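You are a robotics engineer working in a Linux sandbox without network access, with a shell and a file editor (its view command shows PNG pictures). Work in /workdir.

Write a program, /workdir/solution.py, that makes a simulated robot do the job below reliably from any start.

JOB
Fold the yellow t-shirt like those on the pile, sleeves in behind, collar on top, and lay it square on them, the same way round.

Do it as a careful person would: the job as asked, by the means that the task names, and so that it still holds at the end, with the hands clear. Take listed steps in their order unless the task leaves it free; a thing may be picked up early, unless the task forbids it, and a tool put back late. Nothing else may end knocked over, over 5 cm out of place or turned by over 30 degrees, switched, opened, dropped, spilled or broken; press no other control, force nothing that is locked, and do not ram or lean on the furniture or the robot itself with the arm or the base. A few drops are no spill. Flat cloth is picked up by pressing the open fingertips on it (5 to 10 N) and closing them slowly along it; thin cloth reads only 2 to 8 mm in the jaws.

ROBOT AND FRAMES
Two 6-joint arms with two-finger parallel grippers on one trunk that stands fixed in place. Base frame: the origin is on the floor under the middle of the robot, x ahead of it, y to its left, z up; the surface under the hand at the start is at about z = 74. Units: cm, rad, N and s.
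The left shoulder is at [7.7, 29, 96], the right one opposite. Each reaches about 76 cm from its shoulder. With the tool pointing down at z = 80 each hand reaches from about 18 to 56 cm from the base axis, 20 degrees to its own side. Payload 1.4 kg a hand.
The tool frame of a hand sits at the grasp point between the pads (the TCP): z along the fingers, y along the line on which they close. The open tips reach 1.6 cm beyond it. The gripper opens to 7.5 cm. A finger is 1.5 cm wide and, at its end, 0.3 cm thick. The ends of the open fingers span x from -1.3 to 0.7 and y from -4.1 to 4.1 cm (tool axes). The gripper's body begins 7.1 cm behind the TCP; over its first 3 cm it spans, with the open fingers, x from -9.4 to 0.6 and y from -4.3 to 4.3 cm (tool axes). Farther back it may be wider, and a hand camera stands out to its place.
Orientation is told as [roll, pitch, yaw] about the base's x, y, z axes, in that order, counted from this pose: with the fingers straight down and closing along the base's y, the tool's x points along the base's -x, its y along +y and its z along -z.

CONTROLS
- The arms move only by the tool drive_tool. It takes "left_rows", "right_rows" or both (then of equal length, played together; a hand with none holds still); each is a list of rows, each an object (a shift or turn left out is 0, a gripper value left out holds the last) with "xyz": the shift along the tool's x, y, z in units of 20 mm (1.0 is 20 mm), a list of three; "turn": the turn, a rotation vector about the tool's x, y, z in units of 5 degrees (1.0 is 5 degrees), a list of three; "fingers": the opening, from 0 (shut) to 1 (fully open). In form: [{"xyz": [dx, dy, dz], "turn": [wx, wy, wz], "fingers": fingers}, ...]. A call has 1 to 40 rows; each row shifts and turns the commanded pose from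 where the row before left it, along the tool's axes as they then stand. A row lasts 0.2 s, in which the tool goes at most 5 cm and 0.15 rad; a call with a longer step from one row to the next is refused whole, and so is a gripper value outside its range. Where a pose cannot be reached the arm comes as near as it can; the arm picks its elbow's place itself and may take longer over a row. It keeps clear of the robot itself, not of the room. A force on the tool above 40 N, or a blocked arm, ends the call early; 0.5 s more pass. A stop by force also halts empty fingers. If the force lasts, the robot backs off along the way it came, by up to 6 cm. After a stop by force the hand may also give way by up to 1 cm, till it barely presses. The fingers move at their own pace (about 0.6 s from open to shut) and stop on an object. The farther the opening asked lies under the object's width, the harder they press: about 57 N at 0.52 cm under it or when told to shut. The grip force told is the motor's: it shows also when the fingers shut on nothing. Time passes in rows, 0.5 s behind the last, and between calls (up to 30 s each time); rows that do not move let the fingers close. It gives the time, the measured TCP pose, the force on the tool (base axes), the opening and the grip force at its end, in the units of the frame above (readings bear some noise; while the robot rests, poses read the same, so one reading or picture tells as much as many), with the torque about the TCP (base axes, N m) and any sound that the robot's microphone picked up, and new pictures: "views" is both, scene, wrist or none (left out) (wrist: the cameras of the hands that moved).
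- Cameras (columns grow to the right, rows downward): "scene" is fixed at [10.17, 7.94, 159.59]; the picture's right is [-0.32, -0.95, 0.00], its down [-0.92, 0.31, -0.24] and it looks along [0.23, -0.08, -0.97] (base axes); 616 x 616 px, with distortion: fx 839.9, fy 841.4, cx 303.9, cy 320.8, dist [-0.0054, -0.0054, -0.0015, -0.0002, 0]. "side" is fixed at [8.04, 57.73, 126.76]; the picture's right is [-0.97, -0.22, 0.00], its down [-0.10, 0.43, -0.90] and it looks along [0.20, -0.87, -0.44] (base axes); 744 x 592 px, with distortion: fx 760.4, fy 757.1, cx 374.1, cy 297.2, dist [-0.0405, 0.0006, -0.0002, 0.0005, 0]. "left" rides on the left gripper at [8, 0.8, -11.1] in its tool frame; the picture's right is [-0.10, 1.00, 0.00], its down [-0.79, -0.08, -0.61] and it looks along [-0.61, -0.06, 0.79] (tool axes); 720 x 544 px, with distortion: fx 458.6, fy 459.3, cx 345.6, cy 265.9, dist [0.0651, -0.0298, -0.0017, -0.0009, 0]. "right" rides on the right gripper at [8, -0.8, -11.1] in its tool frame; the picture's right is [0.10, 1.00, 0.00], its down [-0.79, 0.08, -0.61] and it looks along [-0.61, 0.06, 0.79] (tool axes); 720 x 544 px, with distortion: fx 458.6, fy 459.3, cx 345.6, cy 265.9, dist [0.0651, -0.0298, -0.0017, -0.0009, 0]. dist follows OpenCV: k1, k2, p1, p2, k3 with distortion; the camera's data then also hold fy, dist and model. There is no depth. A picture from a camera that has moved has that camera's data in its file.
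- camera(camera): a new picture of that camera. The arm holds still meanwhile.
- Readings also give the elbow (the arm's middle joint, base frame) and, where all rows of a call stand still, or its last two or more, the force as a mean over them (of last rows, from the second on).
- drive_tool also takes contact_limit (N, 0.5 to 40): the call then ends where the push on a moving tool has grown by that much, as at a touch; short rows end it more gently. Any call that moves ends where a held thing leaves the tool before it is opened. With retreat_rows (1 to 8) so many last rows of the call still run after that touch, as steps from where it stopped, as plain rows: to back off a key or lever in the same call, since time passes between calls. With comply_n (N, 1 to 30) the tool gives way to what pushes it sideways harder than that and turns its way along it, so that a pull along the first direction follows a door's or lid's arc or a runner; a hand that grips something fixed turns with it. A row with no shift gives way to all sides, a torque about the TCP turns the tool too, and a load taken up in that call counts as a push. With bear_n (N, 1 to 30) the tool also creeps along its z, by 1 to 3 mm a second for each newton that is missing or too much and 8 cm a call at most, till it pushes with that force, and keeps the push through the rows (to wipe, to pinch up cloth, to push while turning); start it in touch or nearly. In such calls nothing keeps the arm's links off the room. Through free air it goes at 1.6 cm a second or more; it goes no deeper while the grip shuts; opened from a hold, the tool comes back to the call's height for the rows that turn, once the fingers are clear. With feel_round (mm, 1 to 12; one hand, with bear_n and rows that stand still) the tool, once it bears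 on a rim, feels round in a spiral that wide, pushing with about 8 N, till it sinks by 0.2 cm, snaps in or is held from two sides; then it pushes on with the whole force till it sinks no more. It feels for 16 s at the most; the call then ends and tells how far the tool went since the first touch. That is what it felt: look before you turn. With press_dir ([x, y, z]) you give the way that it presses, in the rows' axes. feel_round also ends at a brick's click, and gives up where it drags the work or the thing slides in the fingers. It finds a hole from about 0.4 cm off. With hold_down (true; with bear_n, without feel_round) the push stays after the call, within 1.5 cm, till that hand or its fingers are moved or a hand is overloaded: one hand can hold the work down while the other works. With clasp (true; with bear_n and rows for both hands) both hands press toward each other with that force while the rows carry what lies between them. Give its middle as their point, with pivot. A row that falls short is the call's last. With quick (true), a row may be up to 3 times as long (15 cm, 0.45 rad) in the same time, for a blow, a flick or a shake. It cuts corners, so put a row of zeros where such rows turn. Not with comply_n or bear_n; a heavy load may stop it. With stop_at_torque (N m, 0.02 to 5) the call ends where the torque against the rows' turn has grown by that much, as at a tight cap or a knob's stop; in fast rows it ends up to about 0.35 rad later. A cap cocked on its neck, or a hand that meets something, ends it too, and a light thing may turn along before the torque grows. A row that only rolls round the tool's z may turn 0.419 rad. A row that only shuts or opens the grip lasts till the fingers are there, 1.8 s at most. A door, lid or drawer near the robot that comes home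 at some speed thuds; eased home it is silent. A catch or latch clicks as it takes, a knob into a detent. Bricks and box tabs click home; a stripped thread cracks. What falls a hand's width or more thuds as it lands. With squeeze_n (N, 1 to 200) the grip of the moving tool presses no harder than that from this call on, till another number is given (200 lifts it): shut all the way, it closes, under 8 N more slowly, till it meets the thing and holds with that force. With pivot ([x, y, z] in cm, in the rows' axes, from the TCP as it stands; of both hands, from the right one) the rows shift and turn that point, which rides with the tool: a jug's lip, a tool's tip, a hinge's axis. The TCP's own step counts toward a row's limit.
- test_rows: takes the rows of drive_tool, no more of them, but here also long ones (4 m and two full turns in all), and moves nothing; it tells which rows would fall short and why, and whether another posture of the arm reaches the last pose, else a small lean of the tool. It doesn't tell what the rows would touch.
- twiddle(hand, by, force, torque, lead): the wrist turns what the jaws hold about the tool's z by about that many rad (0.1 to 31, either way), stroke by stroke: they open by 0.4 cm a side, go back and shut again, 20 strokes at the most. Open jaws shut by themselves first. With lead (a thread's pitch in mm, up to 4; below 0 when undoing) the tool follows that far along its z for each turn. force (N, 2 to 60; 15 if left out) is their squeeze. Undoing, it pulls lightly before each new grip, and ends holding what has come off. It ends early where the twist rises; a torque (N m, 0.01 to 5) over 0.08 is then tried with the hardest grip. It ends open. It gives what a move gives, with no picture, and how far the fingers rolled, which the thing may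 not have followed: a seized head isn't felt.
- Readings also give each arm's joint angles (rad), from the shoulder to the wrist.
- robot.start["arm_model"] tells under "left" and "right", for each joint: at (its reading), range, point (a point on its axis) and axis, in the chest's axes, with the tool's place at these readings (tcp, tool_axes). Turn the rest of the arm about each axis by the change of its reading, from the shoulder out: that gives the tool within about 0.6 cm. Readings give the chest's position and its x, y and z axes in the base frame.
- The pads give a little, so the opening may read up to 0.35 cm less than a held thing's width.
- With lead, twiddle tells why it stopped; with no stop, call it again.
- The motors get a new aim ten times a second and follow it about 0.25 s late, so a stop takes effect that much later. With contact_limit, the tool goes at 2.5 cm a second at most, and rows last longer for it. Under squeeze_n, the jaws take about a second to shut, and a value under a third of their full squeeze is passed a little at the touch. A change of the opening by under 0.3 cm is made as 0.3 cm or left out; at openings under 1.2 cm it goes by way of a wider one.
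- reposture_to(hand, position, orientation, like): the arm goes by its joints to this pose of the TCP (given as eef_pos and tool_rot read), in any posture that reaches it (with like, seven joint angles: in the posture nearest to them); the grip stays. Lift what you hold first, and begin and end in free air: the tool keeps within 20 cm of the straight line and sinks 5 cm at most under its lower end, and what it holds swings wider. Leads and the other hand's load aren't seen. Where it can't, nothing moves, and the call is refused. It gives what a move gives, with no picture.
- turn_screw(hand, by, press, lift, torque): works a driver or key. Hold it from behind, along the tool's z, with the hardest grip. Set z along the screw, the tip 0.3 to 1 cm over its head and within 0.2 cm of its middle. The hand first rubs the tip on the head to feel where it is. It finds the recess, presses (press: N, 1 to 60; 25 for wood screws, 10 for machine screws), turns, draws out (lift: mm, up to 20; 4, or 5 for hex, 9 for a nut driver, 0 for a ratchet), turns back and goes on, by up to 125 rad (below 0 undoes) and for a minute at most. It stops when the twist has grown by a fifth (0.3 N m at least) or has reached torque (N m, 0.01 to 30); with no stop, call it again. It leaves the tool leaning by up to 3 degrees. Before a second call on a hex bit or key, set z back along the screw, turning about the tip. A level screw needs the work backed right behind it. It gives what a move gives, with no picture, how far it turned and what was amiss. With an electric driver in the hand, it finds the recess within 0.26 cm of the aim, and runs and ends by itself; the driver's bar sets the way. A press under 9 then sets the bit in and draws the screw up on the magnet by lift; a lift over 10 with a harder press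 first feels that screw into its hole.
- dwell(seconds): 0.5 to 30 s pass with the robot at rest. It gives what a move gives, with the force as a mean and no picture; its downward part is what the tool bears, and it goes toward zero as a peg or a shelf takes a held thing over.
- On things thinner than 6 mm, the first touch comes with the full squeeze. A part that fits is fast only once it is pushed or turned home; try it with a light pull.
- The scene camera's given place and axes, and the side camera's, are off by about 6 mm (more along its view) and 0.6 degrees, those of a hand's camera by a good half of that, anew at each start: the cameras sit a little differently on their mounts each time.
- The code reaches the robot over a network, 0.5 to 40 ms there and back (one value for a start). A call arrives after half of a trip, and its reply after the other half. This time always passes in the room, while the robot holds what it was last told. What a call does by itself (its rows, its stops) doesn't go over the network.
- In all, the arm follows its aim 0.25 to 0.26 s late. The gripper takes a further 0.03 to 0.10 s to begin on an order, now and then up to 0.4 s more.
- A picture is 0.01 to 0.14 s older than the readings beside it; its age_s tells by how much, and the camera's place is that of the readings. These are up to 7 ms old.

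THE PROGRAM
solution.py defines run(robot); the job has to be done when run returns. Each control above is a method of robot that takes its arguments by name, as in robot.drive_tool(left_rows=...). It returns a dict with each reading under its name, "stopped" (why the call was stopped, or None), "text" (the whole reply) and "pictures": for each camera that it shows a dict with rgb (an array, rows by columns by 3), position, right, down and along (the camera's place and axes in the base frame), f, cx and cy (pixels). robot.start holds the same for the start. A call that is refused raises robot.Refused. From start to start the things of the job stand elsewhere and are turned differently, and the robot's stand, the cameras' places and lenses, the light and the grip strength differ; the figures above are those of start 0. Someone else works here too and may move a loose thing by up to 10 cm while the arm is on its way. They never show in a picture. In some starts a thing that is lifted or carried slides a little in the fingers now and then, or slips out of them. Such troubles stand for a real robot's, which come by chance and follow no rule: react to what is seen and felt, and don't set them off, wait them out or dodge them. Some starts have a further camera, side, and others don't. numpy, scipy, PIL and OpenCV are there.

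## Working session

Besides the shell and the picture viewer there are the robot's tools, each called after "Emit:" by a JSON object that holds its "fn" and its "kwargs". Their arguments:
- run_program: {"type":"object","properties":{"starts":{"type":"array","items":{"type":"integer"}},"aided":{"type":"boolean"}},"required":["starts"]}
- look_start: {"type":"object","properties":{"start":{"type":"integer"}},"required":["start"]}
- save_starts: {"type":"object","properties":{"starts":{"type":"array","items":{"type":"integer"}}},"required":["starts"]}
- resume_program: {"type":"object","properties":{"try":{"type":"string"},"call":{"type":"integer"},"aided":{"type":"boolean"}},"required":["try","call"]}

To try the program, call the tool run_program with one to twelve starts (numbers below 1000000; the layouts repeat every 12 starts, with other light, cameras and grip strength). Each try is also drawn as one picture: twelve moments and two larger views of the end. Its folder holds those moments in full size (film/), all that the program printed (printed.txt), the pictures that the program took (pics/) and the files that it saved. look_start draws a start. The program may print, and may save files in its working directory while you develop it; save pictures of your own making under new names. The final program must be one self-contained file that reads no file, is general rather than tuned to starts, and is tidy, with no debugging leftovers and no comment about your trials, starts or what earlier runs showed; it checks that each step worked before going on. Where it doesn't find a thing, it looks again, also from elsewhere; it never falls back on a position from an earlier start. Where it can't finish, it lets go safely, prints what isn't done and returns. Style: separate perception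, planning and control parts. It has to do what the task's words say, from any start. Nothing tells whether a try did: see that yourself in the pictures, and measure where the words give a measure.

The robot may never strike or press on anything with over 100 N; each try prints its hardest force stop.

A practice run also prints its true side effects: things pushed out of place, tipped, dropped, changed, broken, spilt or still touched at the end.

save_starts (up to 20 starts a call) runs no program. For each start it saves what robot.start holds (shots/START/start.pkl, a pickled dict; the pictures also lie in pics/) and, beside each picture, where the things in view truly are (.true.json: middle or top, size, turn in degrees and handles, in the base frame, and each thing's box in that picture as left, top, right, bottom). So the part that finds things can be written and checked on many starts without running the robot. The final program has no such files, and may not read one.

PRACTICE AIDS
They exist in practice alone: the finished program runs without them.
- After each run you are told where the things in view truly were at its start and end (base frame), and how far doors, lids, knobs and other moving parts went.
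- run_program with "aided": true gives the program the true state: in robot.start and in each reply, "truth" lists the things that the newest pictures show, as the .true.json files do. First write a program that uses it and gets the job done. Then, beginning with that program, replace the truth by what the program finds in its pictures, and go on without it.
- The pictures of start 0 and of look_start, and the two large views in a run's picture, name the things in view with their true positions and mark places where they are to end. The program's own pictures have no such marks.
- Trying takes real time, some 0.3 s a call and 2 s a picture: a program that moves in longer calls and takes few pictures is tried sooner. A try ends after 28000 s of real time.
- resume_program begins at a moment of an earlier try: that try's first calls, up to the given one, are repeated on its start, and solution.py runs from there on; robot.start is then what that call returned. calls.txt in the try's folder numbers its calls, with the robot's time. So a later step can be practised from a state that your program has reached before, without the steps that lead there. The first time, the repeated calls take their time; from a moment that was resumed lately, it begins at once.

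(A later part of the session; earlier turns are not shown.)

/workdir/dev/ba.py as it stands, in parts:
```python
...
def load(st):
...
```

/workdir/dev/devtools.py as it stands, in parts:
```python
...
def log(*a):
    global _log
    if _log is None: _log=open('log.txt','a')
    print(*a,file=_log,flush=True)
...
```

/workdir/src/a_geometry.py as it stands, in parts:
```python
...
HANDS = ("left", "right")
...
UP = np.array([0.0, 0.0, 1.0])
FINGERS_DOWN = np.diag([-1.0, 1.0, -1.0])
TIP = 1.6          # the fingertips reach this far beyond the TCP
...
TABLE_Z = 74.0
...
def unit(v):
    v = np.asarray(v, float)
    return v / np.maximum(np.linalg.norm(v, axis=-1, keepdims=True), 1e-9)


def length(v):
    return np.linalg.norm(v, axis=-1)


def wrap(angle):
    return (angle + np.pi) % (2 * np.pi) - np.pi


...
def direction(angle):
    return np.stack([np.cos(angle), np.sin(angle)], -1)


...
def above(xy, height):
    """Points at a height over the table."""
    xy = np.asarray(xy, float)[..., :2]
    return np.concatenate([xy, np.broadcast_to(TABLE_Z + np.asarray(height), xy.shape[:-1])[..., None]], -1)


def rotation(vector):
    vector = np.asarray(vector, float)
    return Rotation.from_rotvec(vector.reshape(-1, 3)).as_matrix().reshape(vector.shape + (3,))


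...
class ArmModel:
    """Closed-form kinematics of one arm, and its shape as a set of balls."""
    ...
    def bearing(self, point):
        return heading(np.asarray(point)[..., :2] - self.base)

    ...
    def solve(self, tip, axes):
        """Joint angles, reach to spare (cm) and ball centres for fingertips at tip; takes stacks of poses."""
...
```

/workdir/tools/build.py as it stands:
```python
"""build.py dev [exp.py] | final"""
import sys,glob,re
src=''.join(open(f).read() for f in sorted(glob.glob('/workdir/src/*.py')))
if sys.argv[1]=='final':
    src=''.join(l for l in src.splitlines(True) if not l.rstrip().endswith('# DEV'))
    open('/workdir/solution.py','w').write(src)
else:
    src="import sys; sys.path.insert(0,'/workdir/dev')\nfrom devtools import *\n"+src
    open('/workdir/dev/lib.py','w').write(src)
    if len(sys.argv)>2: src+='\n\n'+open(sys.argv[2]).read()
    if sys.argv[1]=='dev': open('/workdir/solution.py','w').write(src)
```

View /workdir/v/a.jpg

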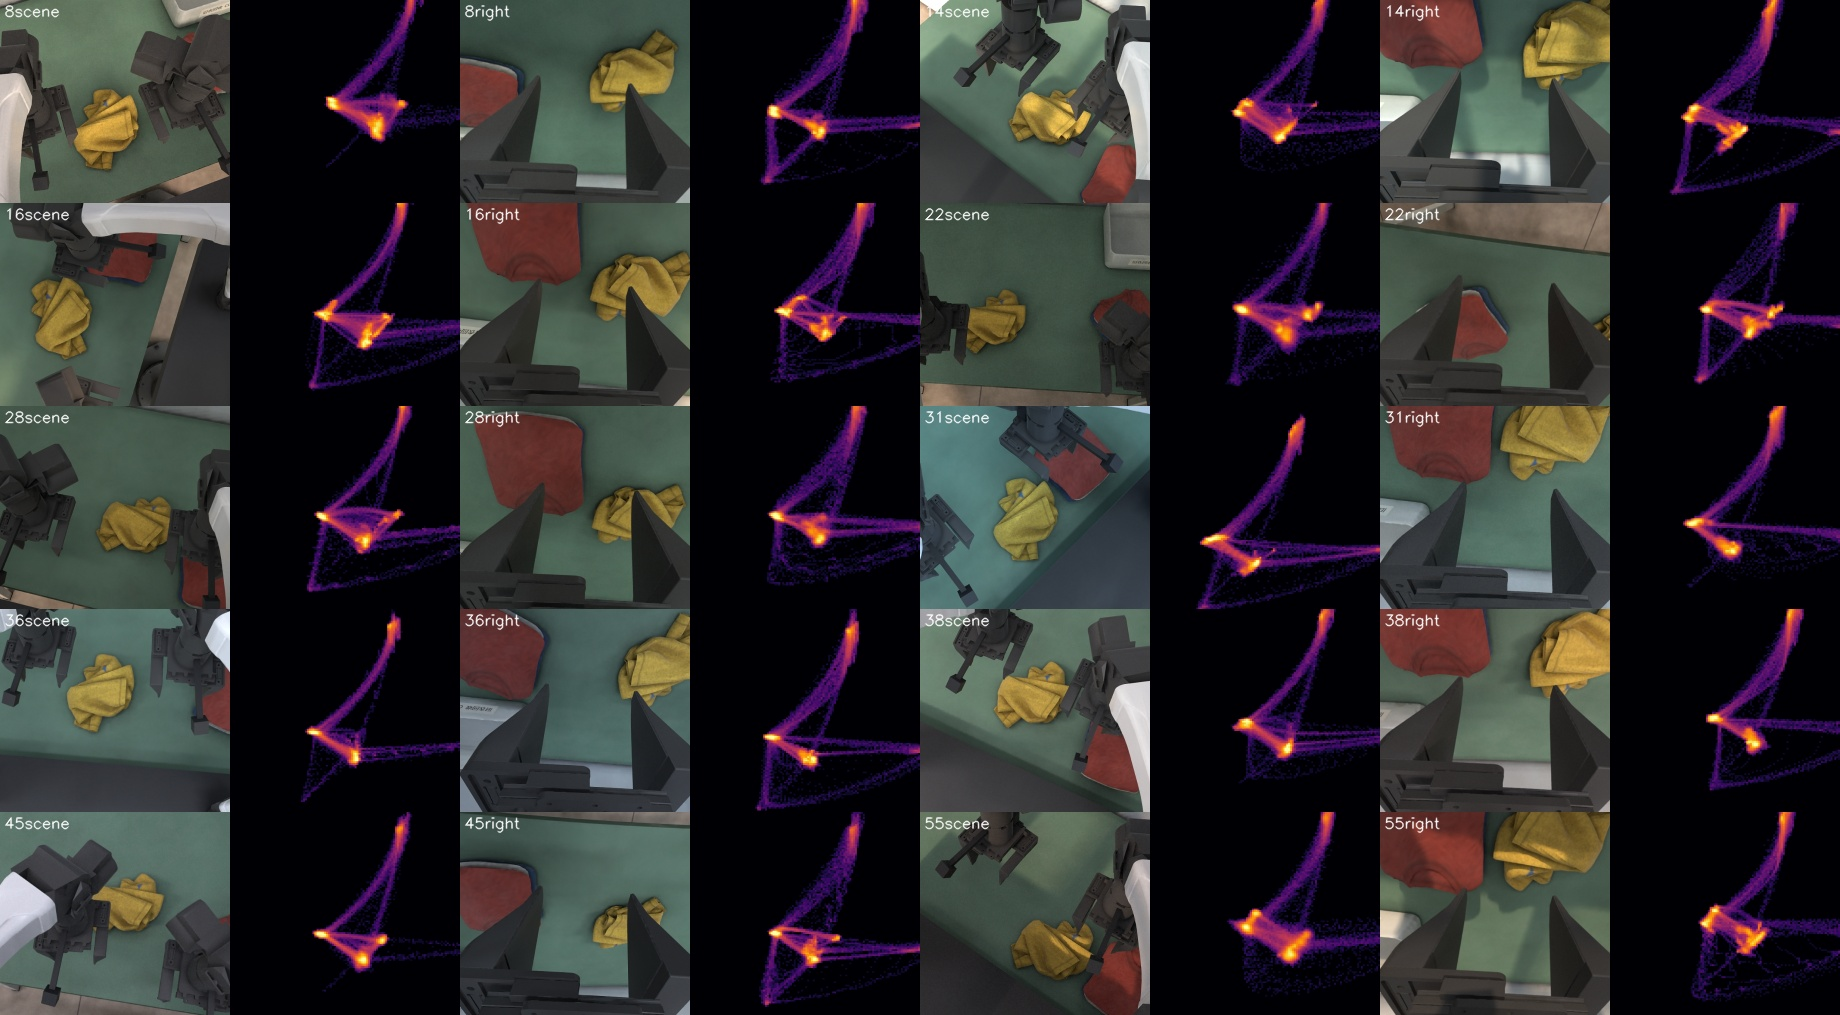

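View /workdir/v/b.jpg

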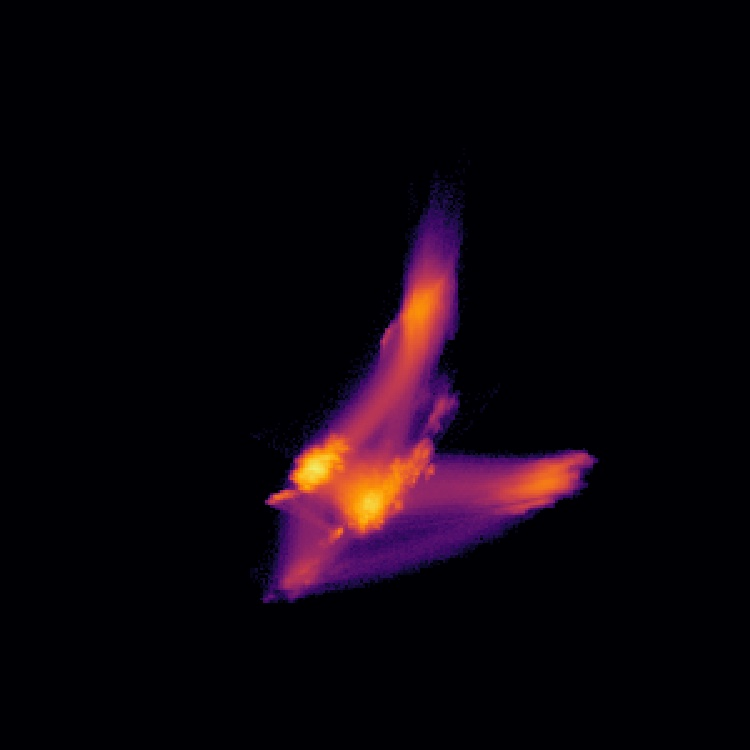

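```bash
cd /workdir; cat >> src/a_geometry.py <<'E'

    def twists(self, tip, axes):
        """For each joint, the tool's turn and the tip's shift as that joint turns by one rad."""
        wrist = tip - TIP * axes[:, 2] + axes @ self.wrist
        shoulder, elbow, pitch = np.cumsum(self.solve(tip, axes)[0][1:4]) - [0, self.crank, 0]
        out = np.r_[direction(self.bearing(wrist)), 0.0]
        across = np.cross(UP, out)
        pivots = [np.r_[self.base, self.shoulder_z]]
        pivots.append(pivots[0] + self.shoulder_out * out)
        for link, slope in zip(self.links, (shoulder, elbow, pitch)):
            pivots.append(pivots[-1] + link * (math.sin(slope) * out + math.cos(slope) * UP))
        hinges = np.array([UP, across, across, across, math.cos(pitch) * out - math.sin(pitch) * UP, axes[:, 2]])
        return np.hstack([hinges, np.cross(hinges, tip - np.array(pivots + [wrist]))])


class Grid:
    """Square cells on the table; the first index runs along x, the second along y."""

    def __init__(self, low, high, step):
        self.low, self.step = np.asarray(low, float)[:2], step
        self.shape = tuple(np.round((np.asarray(high)[:2] - self.low) / step).astype(int))

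    @classmethod
    def around(cls, centre, radius, step):
        return cls(np.asarray(centre)[:2] - radius, np.asarray(centre)[:2] + radius, step)

    def points(self):
        return self.place(np.moveaxis(np.indices(self.shape), 0, -1))

    def place(self, cells):
        return self.low + self.step * np.asarray(cells)

    def cells(self, points):
        return (np.asarray(points)[..., :2] - self.low) / self.step

    def read(self, layer, points):
        cells = np.clip(np.round(self.cells(points)).astype(int), 0, np.array(self.shape) - 1)
        return layer[cells[..., 0], cells[..., 1]]

    def fill(self, polygon):
        corners = np.round(self.cells(polygon)[:, ::-1] * 16).astype(np.int32)
        return cv2.fillPoly(np.zeros(self.shape, np.uint8), [corners], 1, shift=4) > 0

    def outline(self, mask):
        """The outer edge of the mask's largest part, counter-clockwise."""
        contours = cv2.findContours(mask.astype(np.uint8), cv2.RETR_EXTERNAL, cv2.CHAIN_APPROX_NONE)[0]
        return self.place(max(contours, key=cv2.contourArea)[:, 0, ::-1])

    def depth(self, mask):
        """Distance from the mask's edge: positive inside, negative outside."""
        inside, outside = (cv2.distanceTransform(part.astype(np.uint8), cv2.DIST_L2, 5) for part in (mask, ~mask))
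        return (np.clip(inside - 0.5, 0, 1e4) - np.clip(outside - 0.5, 0, 1e4)) * self.step

    def grow(self, mask, by):
        return self.depth(mask) > -by

    def area(self, mask):
        return mask.sum() * self.step ** 2


def largest_part(mask):
    labels, count = ndimage.label(mask)
    return labels == 1 + np.bincount(labels.ravel())[1:].argmax() if count else mask
E
cat > src/b_cameras.py <<'E'


# ======================================================================================
# Perception: cameras and their calibration
# ======================================================================================

NOTHING, UNKNOWN, TABLE, YELLOW, RED, BLUE = range(6)


def colour_classes(rgb):
    """Sorts pixels by two log ratios: one that a colour cast leaves alone, one taken against the table's."""
    red, green, blue = cv2.split(np.log(cv2.GaussianBlur(rgb.astype(np.float32), (0, 0), 1.0) + 4))
    greenish, warmth = green - red + 0.8 * (green - blue), red - blue
    table = (greenish > 0.2) & (warmth < 0.35)
    warmth -= np.median(warmth[table]) if table.mean() > 0.02 else -0.1
    classes = np.full(greenish.shape, UNKNOWN, np.uint8)
    classes[greenish > 0.17] = TABLE
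    classes[(greenish > 0.12) & (warmth > 0.55)] = YELLOW
    classes[greenish < -0.3] = RED
    classes[(greenish < 0.17) & (warmth < -0.2)] = BLUE
    return classes


class View:
    """A picture and its camera; hand_pose is the pose as read of the hand that bears the camera."""

    def __init__(self, name, picture, hand_pose=None):
        self.name, self.hand_pose = name, hand_pose
        self.rgb = np.asarray(picture["rgb"])
        self.focus = np.array([picture["f"], picture.get("fy", picture["f"])])
        self.centre = np.array([picture["cx"], picture["cy"]])
        self.distortion = np.array(picture.get("dist", np.zeros(5)), float)
        self.given = np.array(picture["position"], float), np.array([picture[key] for key in ("right", "down", "along")])
        self.position, self.axes = self.given
        self.classes = colour_classes(self.rgb)

    def correct(self, twist):
        self.position, self.axes = self.given[0] + twist[3:], self.given[1] @ rotation(twist[:3]).T

    def project(self, points):
        local = (points - self.position) @ self.axes.T
        x, y = np.moveaxis(local[..., :2] / np.maximum(local[..., 2:], 1e-3), -1, 0)
        k1, k2, p1, p2, k3 = self.distortion
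        r2 = np.minimum(x * x + y * y, 1.5)
        gain = 1 + r2 * (k1 + r2 * (k2 + r2 * k3))
        bent = np.stack([x * gain + 2 * p1 * x * y + p2 * (r2 + 2 * x * x),
                         y * gain + 2 * p2 * x * y + p1 * (r2 + 2 * y * y)], -1)
        return np.where((r2 < 1.5)[..., None], bent * self.focus + self.centre, -1e3)

    def from_above(self, grid, height):
        """Colour classes and log brightness as they lie on a level plane at that height."""
        pixels = self.project(above(grid.points(), height)).astype(np.float32)
        shrink = grid.step * self.focus[0] * abs(self.axes[2, 2]) / (self.position[2] - TABLE_Z - height)
        shade = cv2.GaussianBlur(self.rgb.mean(-1, dtype=np.float32), (0, 0), max(0.6, 0.5 * shrink))
        return (cv2.remap(self.classes, pixels, None, cv2.INTER_NEAREST, borderValue=NOTHING),
                cv2.remap(np.log(shade + 10), pixels, None, cv2.INTER_LINEAR, borderMode=cv2.BORDER_REPLICATE))


def fine_pattern(shade, cells):
    """Creases, seams and weave, without the light's slow changes."""
    return np.tanh(8 * (shade - cv2.GaussianBlur(shade, (0, 0), cells)))


class Calibration:
    """Finds the joints' offsets and the cameras' true places from features that several views share."""

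    HAND_SPREAD = np.array([0.02, 0.02, 0.02, 0.06, 0.03, 0.05] + [0.006] * 3 + [0.22] * 3)
    FIXED_SPREAD = np.array([0.007] * 3 + [0.4] * 3)
    PLAY = np.array([0.004, 0.004, 0.004, 0.012, 0.012, 0.015])     # of each joint, anew in each view

    def __init__(self, arms):
        self.arms = arms
        self.errors = {"left": np.zeros(12), "right": np.zeros(12), "scene": np.zeros(6)}

    def true_pose(self, hand, tip, axes, sign=1):
        """The pose that a hand has where it reads so; with sign -1, what it reads where it is so."""
        twist = sign * self.errors[hand][:6] @ self.arms[hand].twists(tip, axes)
        return tip + twist[3:], rotation(twist[:3]) @ axes

    def effects(self, view):
        """The camera's turn and shift for each error."""
        if view.hand_pose is None:
            return np.eye(6)
        tip, axes = view.hand_pose
        joints = self.arms[view.name].twists(tip, axes)
        joints[:, 3:] += np.cross(joints[:, :3], view.given[0] - tip)
        return np.vstack([joints, np.kron(np.eye(2), axes.T)])

    def apply(self, view):
        view.correct(self.errors[view.name] @ self.effects(view))
        return view

    @staticmethod
    def features(view, centre):
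        grid, height = Grid.around(centre, 16, 0.07), 2.0
        classes, shade = view.from_above(grid, height)
        picture = (127 + 127 * fine_pattern(shade, 12)).astype(np.uint8)
        usable = grid.grow(classes == YELLOW, 0.4) & ~grid.grow(grid.grow(classes <= UNKNOWN, -0.2), 0.5)
        found, looks = cv2.SIFT_create(700, contrastThreshold=0.02).detectAndCompute(picture, usable.astype(np.uint8))
        if len(found) < 20:
            return None
        rays = unit(above(grid.place([point.pt[::-1] for point in found]), height) - view.position)
        return rays @ view.axes.T, looks, np.radians([point.angle for point in found])

    @staticmethod
    def shared(first, second):
        """Rays (in each camera's axes) to the features that two views have in common."""
        pairs = cv2.BFMatcher().knnMatch(first[1], second[1], k=2)
        pairs = np.array([(best.queryIdx, best.trainIdx) for best, other in pairs
                          if best.distance < 0.8 * other.distance], int).reshape(-1, 2)
        pairs = pairs[np.abs(wrap(first[2][pairs[:, 0]] - second[2][pairs[:, 1]])) < 0.5]
        if len(pairs) < 12:
            return None
        rays = first[0][pairs[:, 0]], second[0][pairs[:, 1]]
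        fits = cv2.findEssentialMat(*(ray[:, :2] / ray[:, 2:] for ray in rays), np.eye(3), cv2.RANSAC, 0.999, 0.0025)[1]
        if fits is None or fits.sum() < 12:
            return None
        keep = np.flatnonzero(fits)
        keep = keep[::math.ceil(len(keep) / 40)]
        return rays[0][keep], rays[1][keep]

    def fit(self, views, centre):
        """Adjusts to views of the shirt lying about centre; returns the names of the views that took part."""
        features = [self.features(view, centre) for view in views]
        links = [(i, j, self.shared(features[i], features[j])) for i in range(len(views)) for j in range(i)
                 if features[i] and features[j]]
        links = [link for link in links if link[2]]
        if not links:
            return []
        owners = [np.concatenate([np.full(len(link[2][0]), link[k]) for link in links]) for k in (0, 1)]
        rays = [np.concatenate([link[2][k] @ views[link[k]].given[1] for link in links]) for k in (0, 1)]
        first = {"left": 0, "right": 12, "scene": 24}
        spread = np.r_[self.HAND_SPREAD, self.HAND_SPREAD, self.FIXED_SPREAD, np.tile(self.PLAY, len(views))]
        effects = np.zeros((len(views), len(spread), 6))
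        for i, view in enumerate(views):
            own = self.effects(view)
            effects[i, first[view.name]:first[view.name] + len(own)] = own
            if view.hand_pose is not None:
                effects[i, 30 + 6 * i:36 + 6 * i] = own[:6]
        places = np.array([view.given[0] for view in views])

        def misfit(scaled, width):
            twists = (scaled * spread) @ effects
            turns, moved = rotation(twists[:, :3]), places + twists[:, 3:]
            a, b = (np.einsum("nij,nj->ni", turns[owners[k]], rays[k]) for k in (0, 1))
            base = moved[owners[1]] - moved[owners[0]]
            normals = np.cross(base, a), np.cross(base, b)
            miss = 500 * (normals[0] * b).sum(-1) / np.hypot(length(normals[0]), length(normals[1]))
            return np.r_[np.sign(miss) * width * np.sqrt(np.log1p((miss / width) ** 2)), scaled]

        scaled = np.zeros(len(spread))
        for width in (20.0, 3.0, 0.8):
            scaled = optimize.least_squares(misfit, scaled, args=(width,), max_nfev=8).x
        self.errors = {name: (scaled * spread)[first[name]:first[name] + len(self.errors[name])] for name in first}
        for view, twist in zip(views, (scaled * spread) @ effects):
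            view.correct(twist)
        return [views[i].name for i in np.unique(owners)]
E
python3 tools/build.py lib; cat > dev/t.py <<'E'
from lib import *
for st in (0,1,3):
    out,tr=pickle.load(open(f'/workdir/runs/015_start{st}/calib.pkl','rb')); S=pickle.load(open(f'/workdir/shots/{st}/start.pkl','rb'))
    free=pickle.load(open(f'/workdir/runs/015_start{st}/free.pkl','rb'))
    arms={h:ArmModel(S,h) for h in HANDS}; c=np.array(tr[0]['centre'])
    def pose(o):
        if not o[2]: return None
        h=o[0]; ax=Rotation.from_euler('xyz',o[2][h+'_tool_rot']).as_matrix()@FINGERS_DOWN; return np.array(o[2][h+'_eef_pos'])+TIP*ax[:,2],ax
    V=[View(o[0],o[1],pose(o)) for o in out]
    def hit(v,p): # where a ray aimed at true p (in ref) lands
        return p
    t=time.time(); ref=Calibration(arms); ref.fit(V,c); R_=[(v.position.copy(),v.axes.copy()) for v in V]; print(st,'all',round(time.time()-t,1),{k:np.r_[np.degrees(e[:-3]),e[-3:]] for k,e in ref.errors.items()})
    def err(cal):
        E=[];T=[]
        for v,(p,a) in zip(V,R_):
            cal.apply(v); ray=((above(c,0)-p)@a.T)@v.axes; E.append((v.position+ray*(74-v.position[2])/ray[2]-c)[:2])
            if v.hand_pose is not None:
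                tip=cal.true_pose(v.name,*v.hand_pose)[0]; loc=(tip-v.position)@v.axes.T; T.append(tip-(p+loc@a))
        E=np.array(E);T=np.array(T); E2=E[1:]-E[0]
        return 'scene',E[0].round(2).tolist(),'wrist-scene rms',np.sqrt((E2**2).sum(1).mean()).round(2),'tip-scene rms',np.sqrt(((T[:,:2]-E[0])**2).sum(1).mean()).round(2),'z',T[:,2].mean().round(2)
    print('  none',err(Calibration(arms))); print('  all',err(ref))
    for n in (2,3,5):
        for o in (0,6):
            cal=Calibration(arms); sub=[V[0]]+V[1+o:1+o+n]+V[17+o:17+o+n]
            for v in sub: cal.apply(v)
            t=time.time(); used=cal.fit(sub,c); print('  ',n,len(used),round(time.time()-t,1),err(cal))
E
cd dev; OMP_NUM_THREADS=1 python3 t.py
```

```text
0 all 31.3 {'left': array([ 1.7,  0.7,  0.6,  2.9,  0.7,  5. , -0.4, -0.1,  0. , -0. ,  0.1,  0.3]), 'right': array([ 1.8,  0.1,  0.4, -0.2,  1. ,  0.1,  0.3, -0. ,  0. ,  0.3, -0. ,  0. ]), 'scene': array([-0.1,  0.2,  0.9, -0.1,  0.1,  0.8])}
  none ('scene', [0.06, -0.25], 'wrist-scene rms', np.float64(3.16), 'tip-scene rms', np.float64(1.26), 'z', np.float64(0.71))
  all ('scene', [0.0, 0.0], 'wrist-scene rms', np.float64(0.32), 'tip-scene rms', np.float64(0.17), 'z', np.float64(0.04))
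   2 5 1.4 ('scene', [0.68, -0.39], 'wrist-scene rms', np.float64(1.49), 'tip-scene rms', np.float64(1.04), 'z', np.float64(0.52))
   2 5 1.4 ('scene', [-0.36, -0.35], 'wrist-scene rms', np.float64(0.77), 'tip-scene rms', np.float64(0.49), 'z', np.float64(0.23))
   3 7 2.1 ('scene', [0.3, -0.34], 'wrist-scene rms', np.float64(1.14), 'tip-scene rms', np.float64(0.84), 'z', np.float64(0.33))
   3 7 2.0 ('scene', [-0.29, -0.3], 'wrist-scene rms', np.float64(0.56), 'tip-scene rms', np.float64(0.4), 'z', np.float64(0.02))
   5 11 3.6 ('scene', [-0.16, -0.33], 'wrist-scene rms', np.float64(0.4), 'tip-scene rms', np.float64(0.31), 'z', np.float64(-0.07))
   5 10 3.2 ('scene', [-0.49, -0.26], 'wrist-scene rms', np.float64(0.54), 'tip-scene rms', np.float64(0.4), 'z', np.float64(0.11))
1 all 32.4 {'left': array([ 0.1,  0.1,  0.4, -3.5,  1. ,  1.8,  0.1,  0.2, -0.1,  0.1,  0.2, -0.1]), 'right': array([-0.1,  0.2,  0.5, -2.5, -0.1, -0.8,  0.2, -0.1,  0.1, -0.3, -0.2,  0.1]), 'scene': array([-0.3, -0.4, -0.3,  0.6, -0.4, -0.4])}
  none ('scene', [-1.03, 0.75], 'wrist-scene rms', np.float64(2.29), 'tip-scene rms', np.float64(1.22), 'z', np.float64(0.0))
  all ('scene', [0.0, 0.0], 'wrist-scene rms', np.float64(0.99), 'tip-scene rms', np.float64(0.37), 'z', np.float64(0.06))
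   2 5 1.1 ('scene', [-0.68, 0.87], 'wrist-scene rms', np.float64(1.43), 'tip-scene rms', np.float64(0.76), 'z', np.float64(0.4))
   2 5 0.9 ('scene', [-0.53, -0.07], 'wrist-scene rms', np.float64(1.54), 'tip-scene rms', np.float64(0.59), 'z', np.float64(0.43))
   3 7 1.7 ('scene', [-0.71, 0.78], 'wrist-scene rms', np.float64(1.43), 'tip-scene rms', np.float64(0.78), 'z', np.float64(0.42))
   3 7 1.6 ('scene', [-0.49, -0.06], 'wrist-scene rms', np.float64(1.33), 'tip-scene rms', np.float64(0.61), 'z', np.float64(0.37))
   5 11 3.7 ('scene', [-0.33, 0.03], 'wrist-scene rms', np.float64(1.52), 'tip-scene rms', np.float64(0.52), 'z', np.float64(0.61))
   5 11 3.0 ('scene', [-0.36, -0.05], 'wrist-scene rms', np.float64(1.31), 'tip-scene rms', np.float64(0.52), 'z', np.float64(0.38))
3 all 23.3 {'left': array([ 2.4,  0.6, -0.8,  3.2, -0.7,  1.3, -0.1,  0.1, -0.1, -0.3,  0.2,  0.2]), 'right': array([ 2.8, -1.1,  0.8, -4.1,  1.3,  1.6,  0.2, -0.1,  0. ,  0.1,  0. , -0.2]), 'scene': array([0.4, 0.2, 1.9, 0.1, 0.4, 0. ])}
  none ('scene', [-0.85, -1.86], 'wrist-scene rms', np.float64(2.34), 'tip-scene rms', np.float64(0.93), 'z', np.float64(-0.3))
  all ('scene', [-0.0, 0.0], 'wrist-scene rms', np.float64(0.38), 'tip-scene rms', np.float64(0.16), 'z', np.float64(0.03))
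   2 5 1.1 ('scene', [-0.8, -1.69], 'wrist-scene rms', np.float64(1.74), 'tip-scene rms', np.float64(1.19), 'z', np.float64(-0.29))
   2 5 1.1 ('scene', [-1.05, -1.31], 'wrist-scene rms', np.float64(0.73), 'tip-scene rms', np.float64(0.98), 'z', np.float64(-0.11))
   3 7 1.5 ('scene', [-0.81, -1.16], 'wrist-scene rms', np.float64(0.68), 'tip-scene rms', np.float64(0.9), 'z', np.float64(-0.04))
   3 7 1.3 ('scene', [-0.93, -1.17], 'wrist-scene rms', np.float64(0.68), 'tip-scene rms', np.float64(0.86), 'z', np.float64(-0.06))
   5 10 2.5 ('scene', [-0.61, -0.65], 'wrist-scene rms', np.float64(0.58), 'tip-scene rms', np.float64(0.62), 'z', np.float64(-0.01))
   5 11 2.2 ('scene', [-0.34, -0.66], 'wrist-scene rms', np.float64(0.6), 'tip-scene rms', np.float64(0.44), 'z', np.float64(0.26))
```

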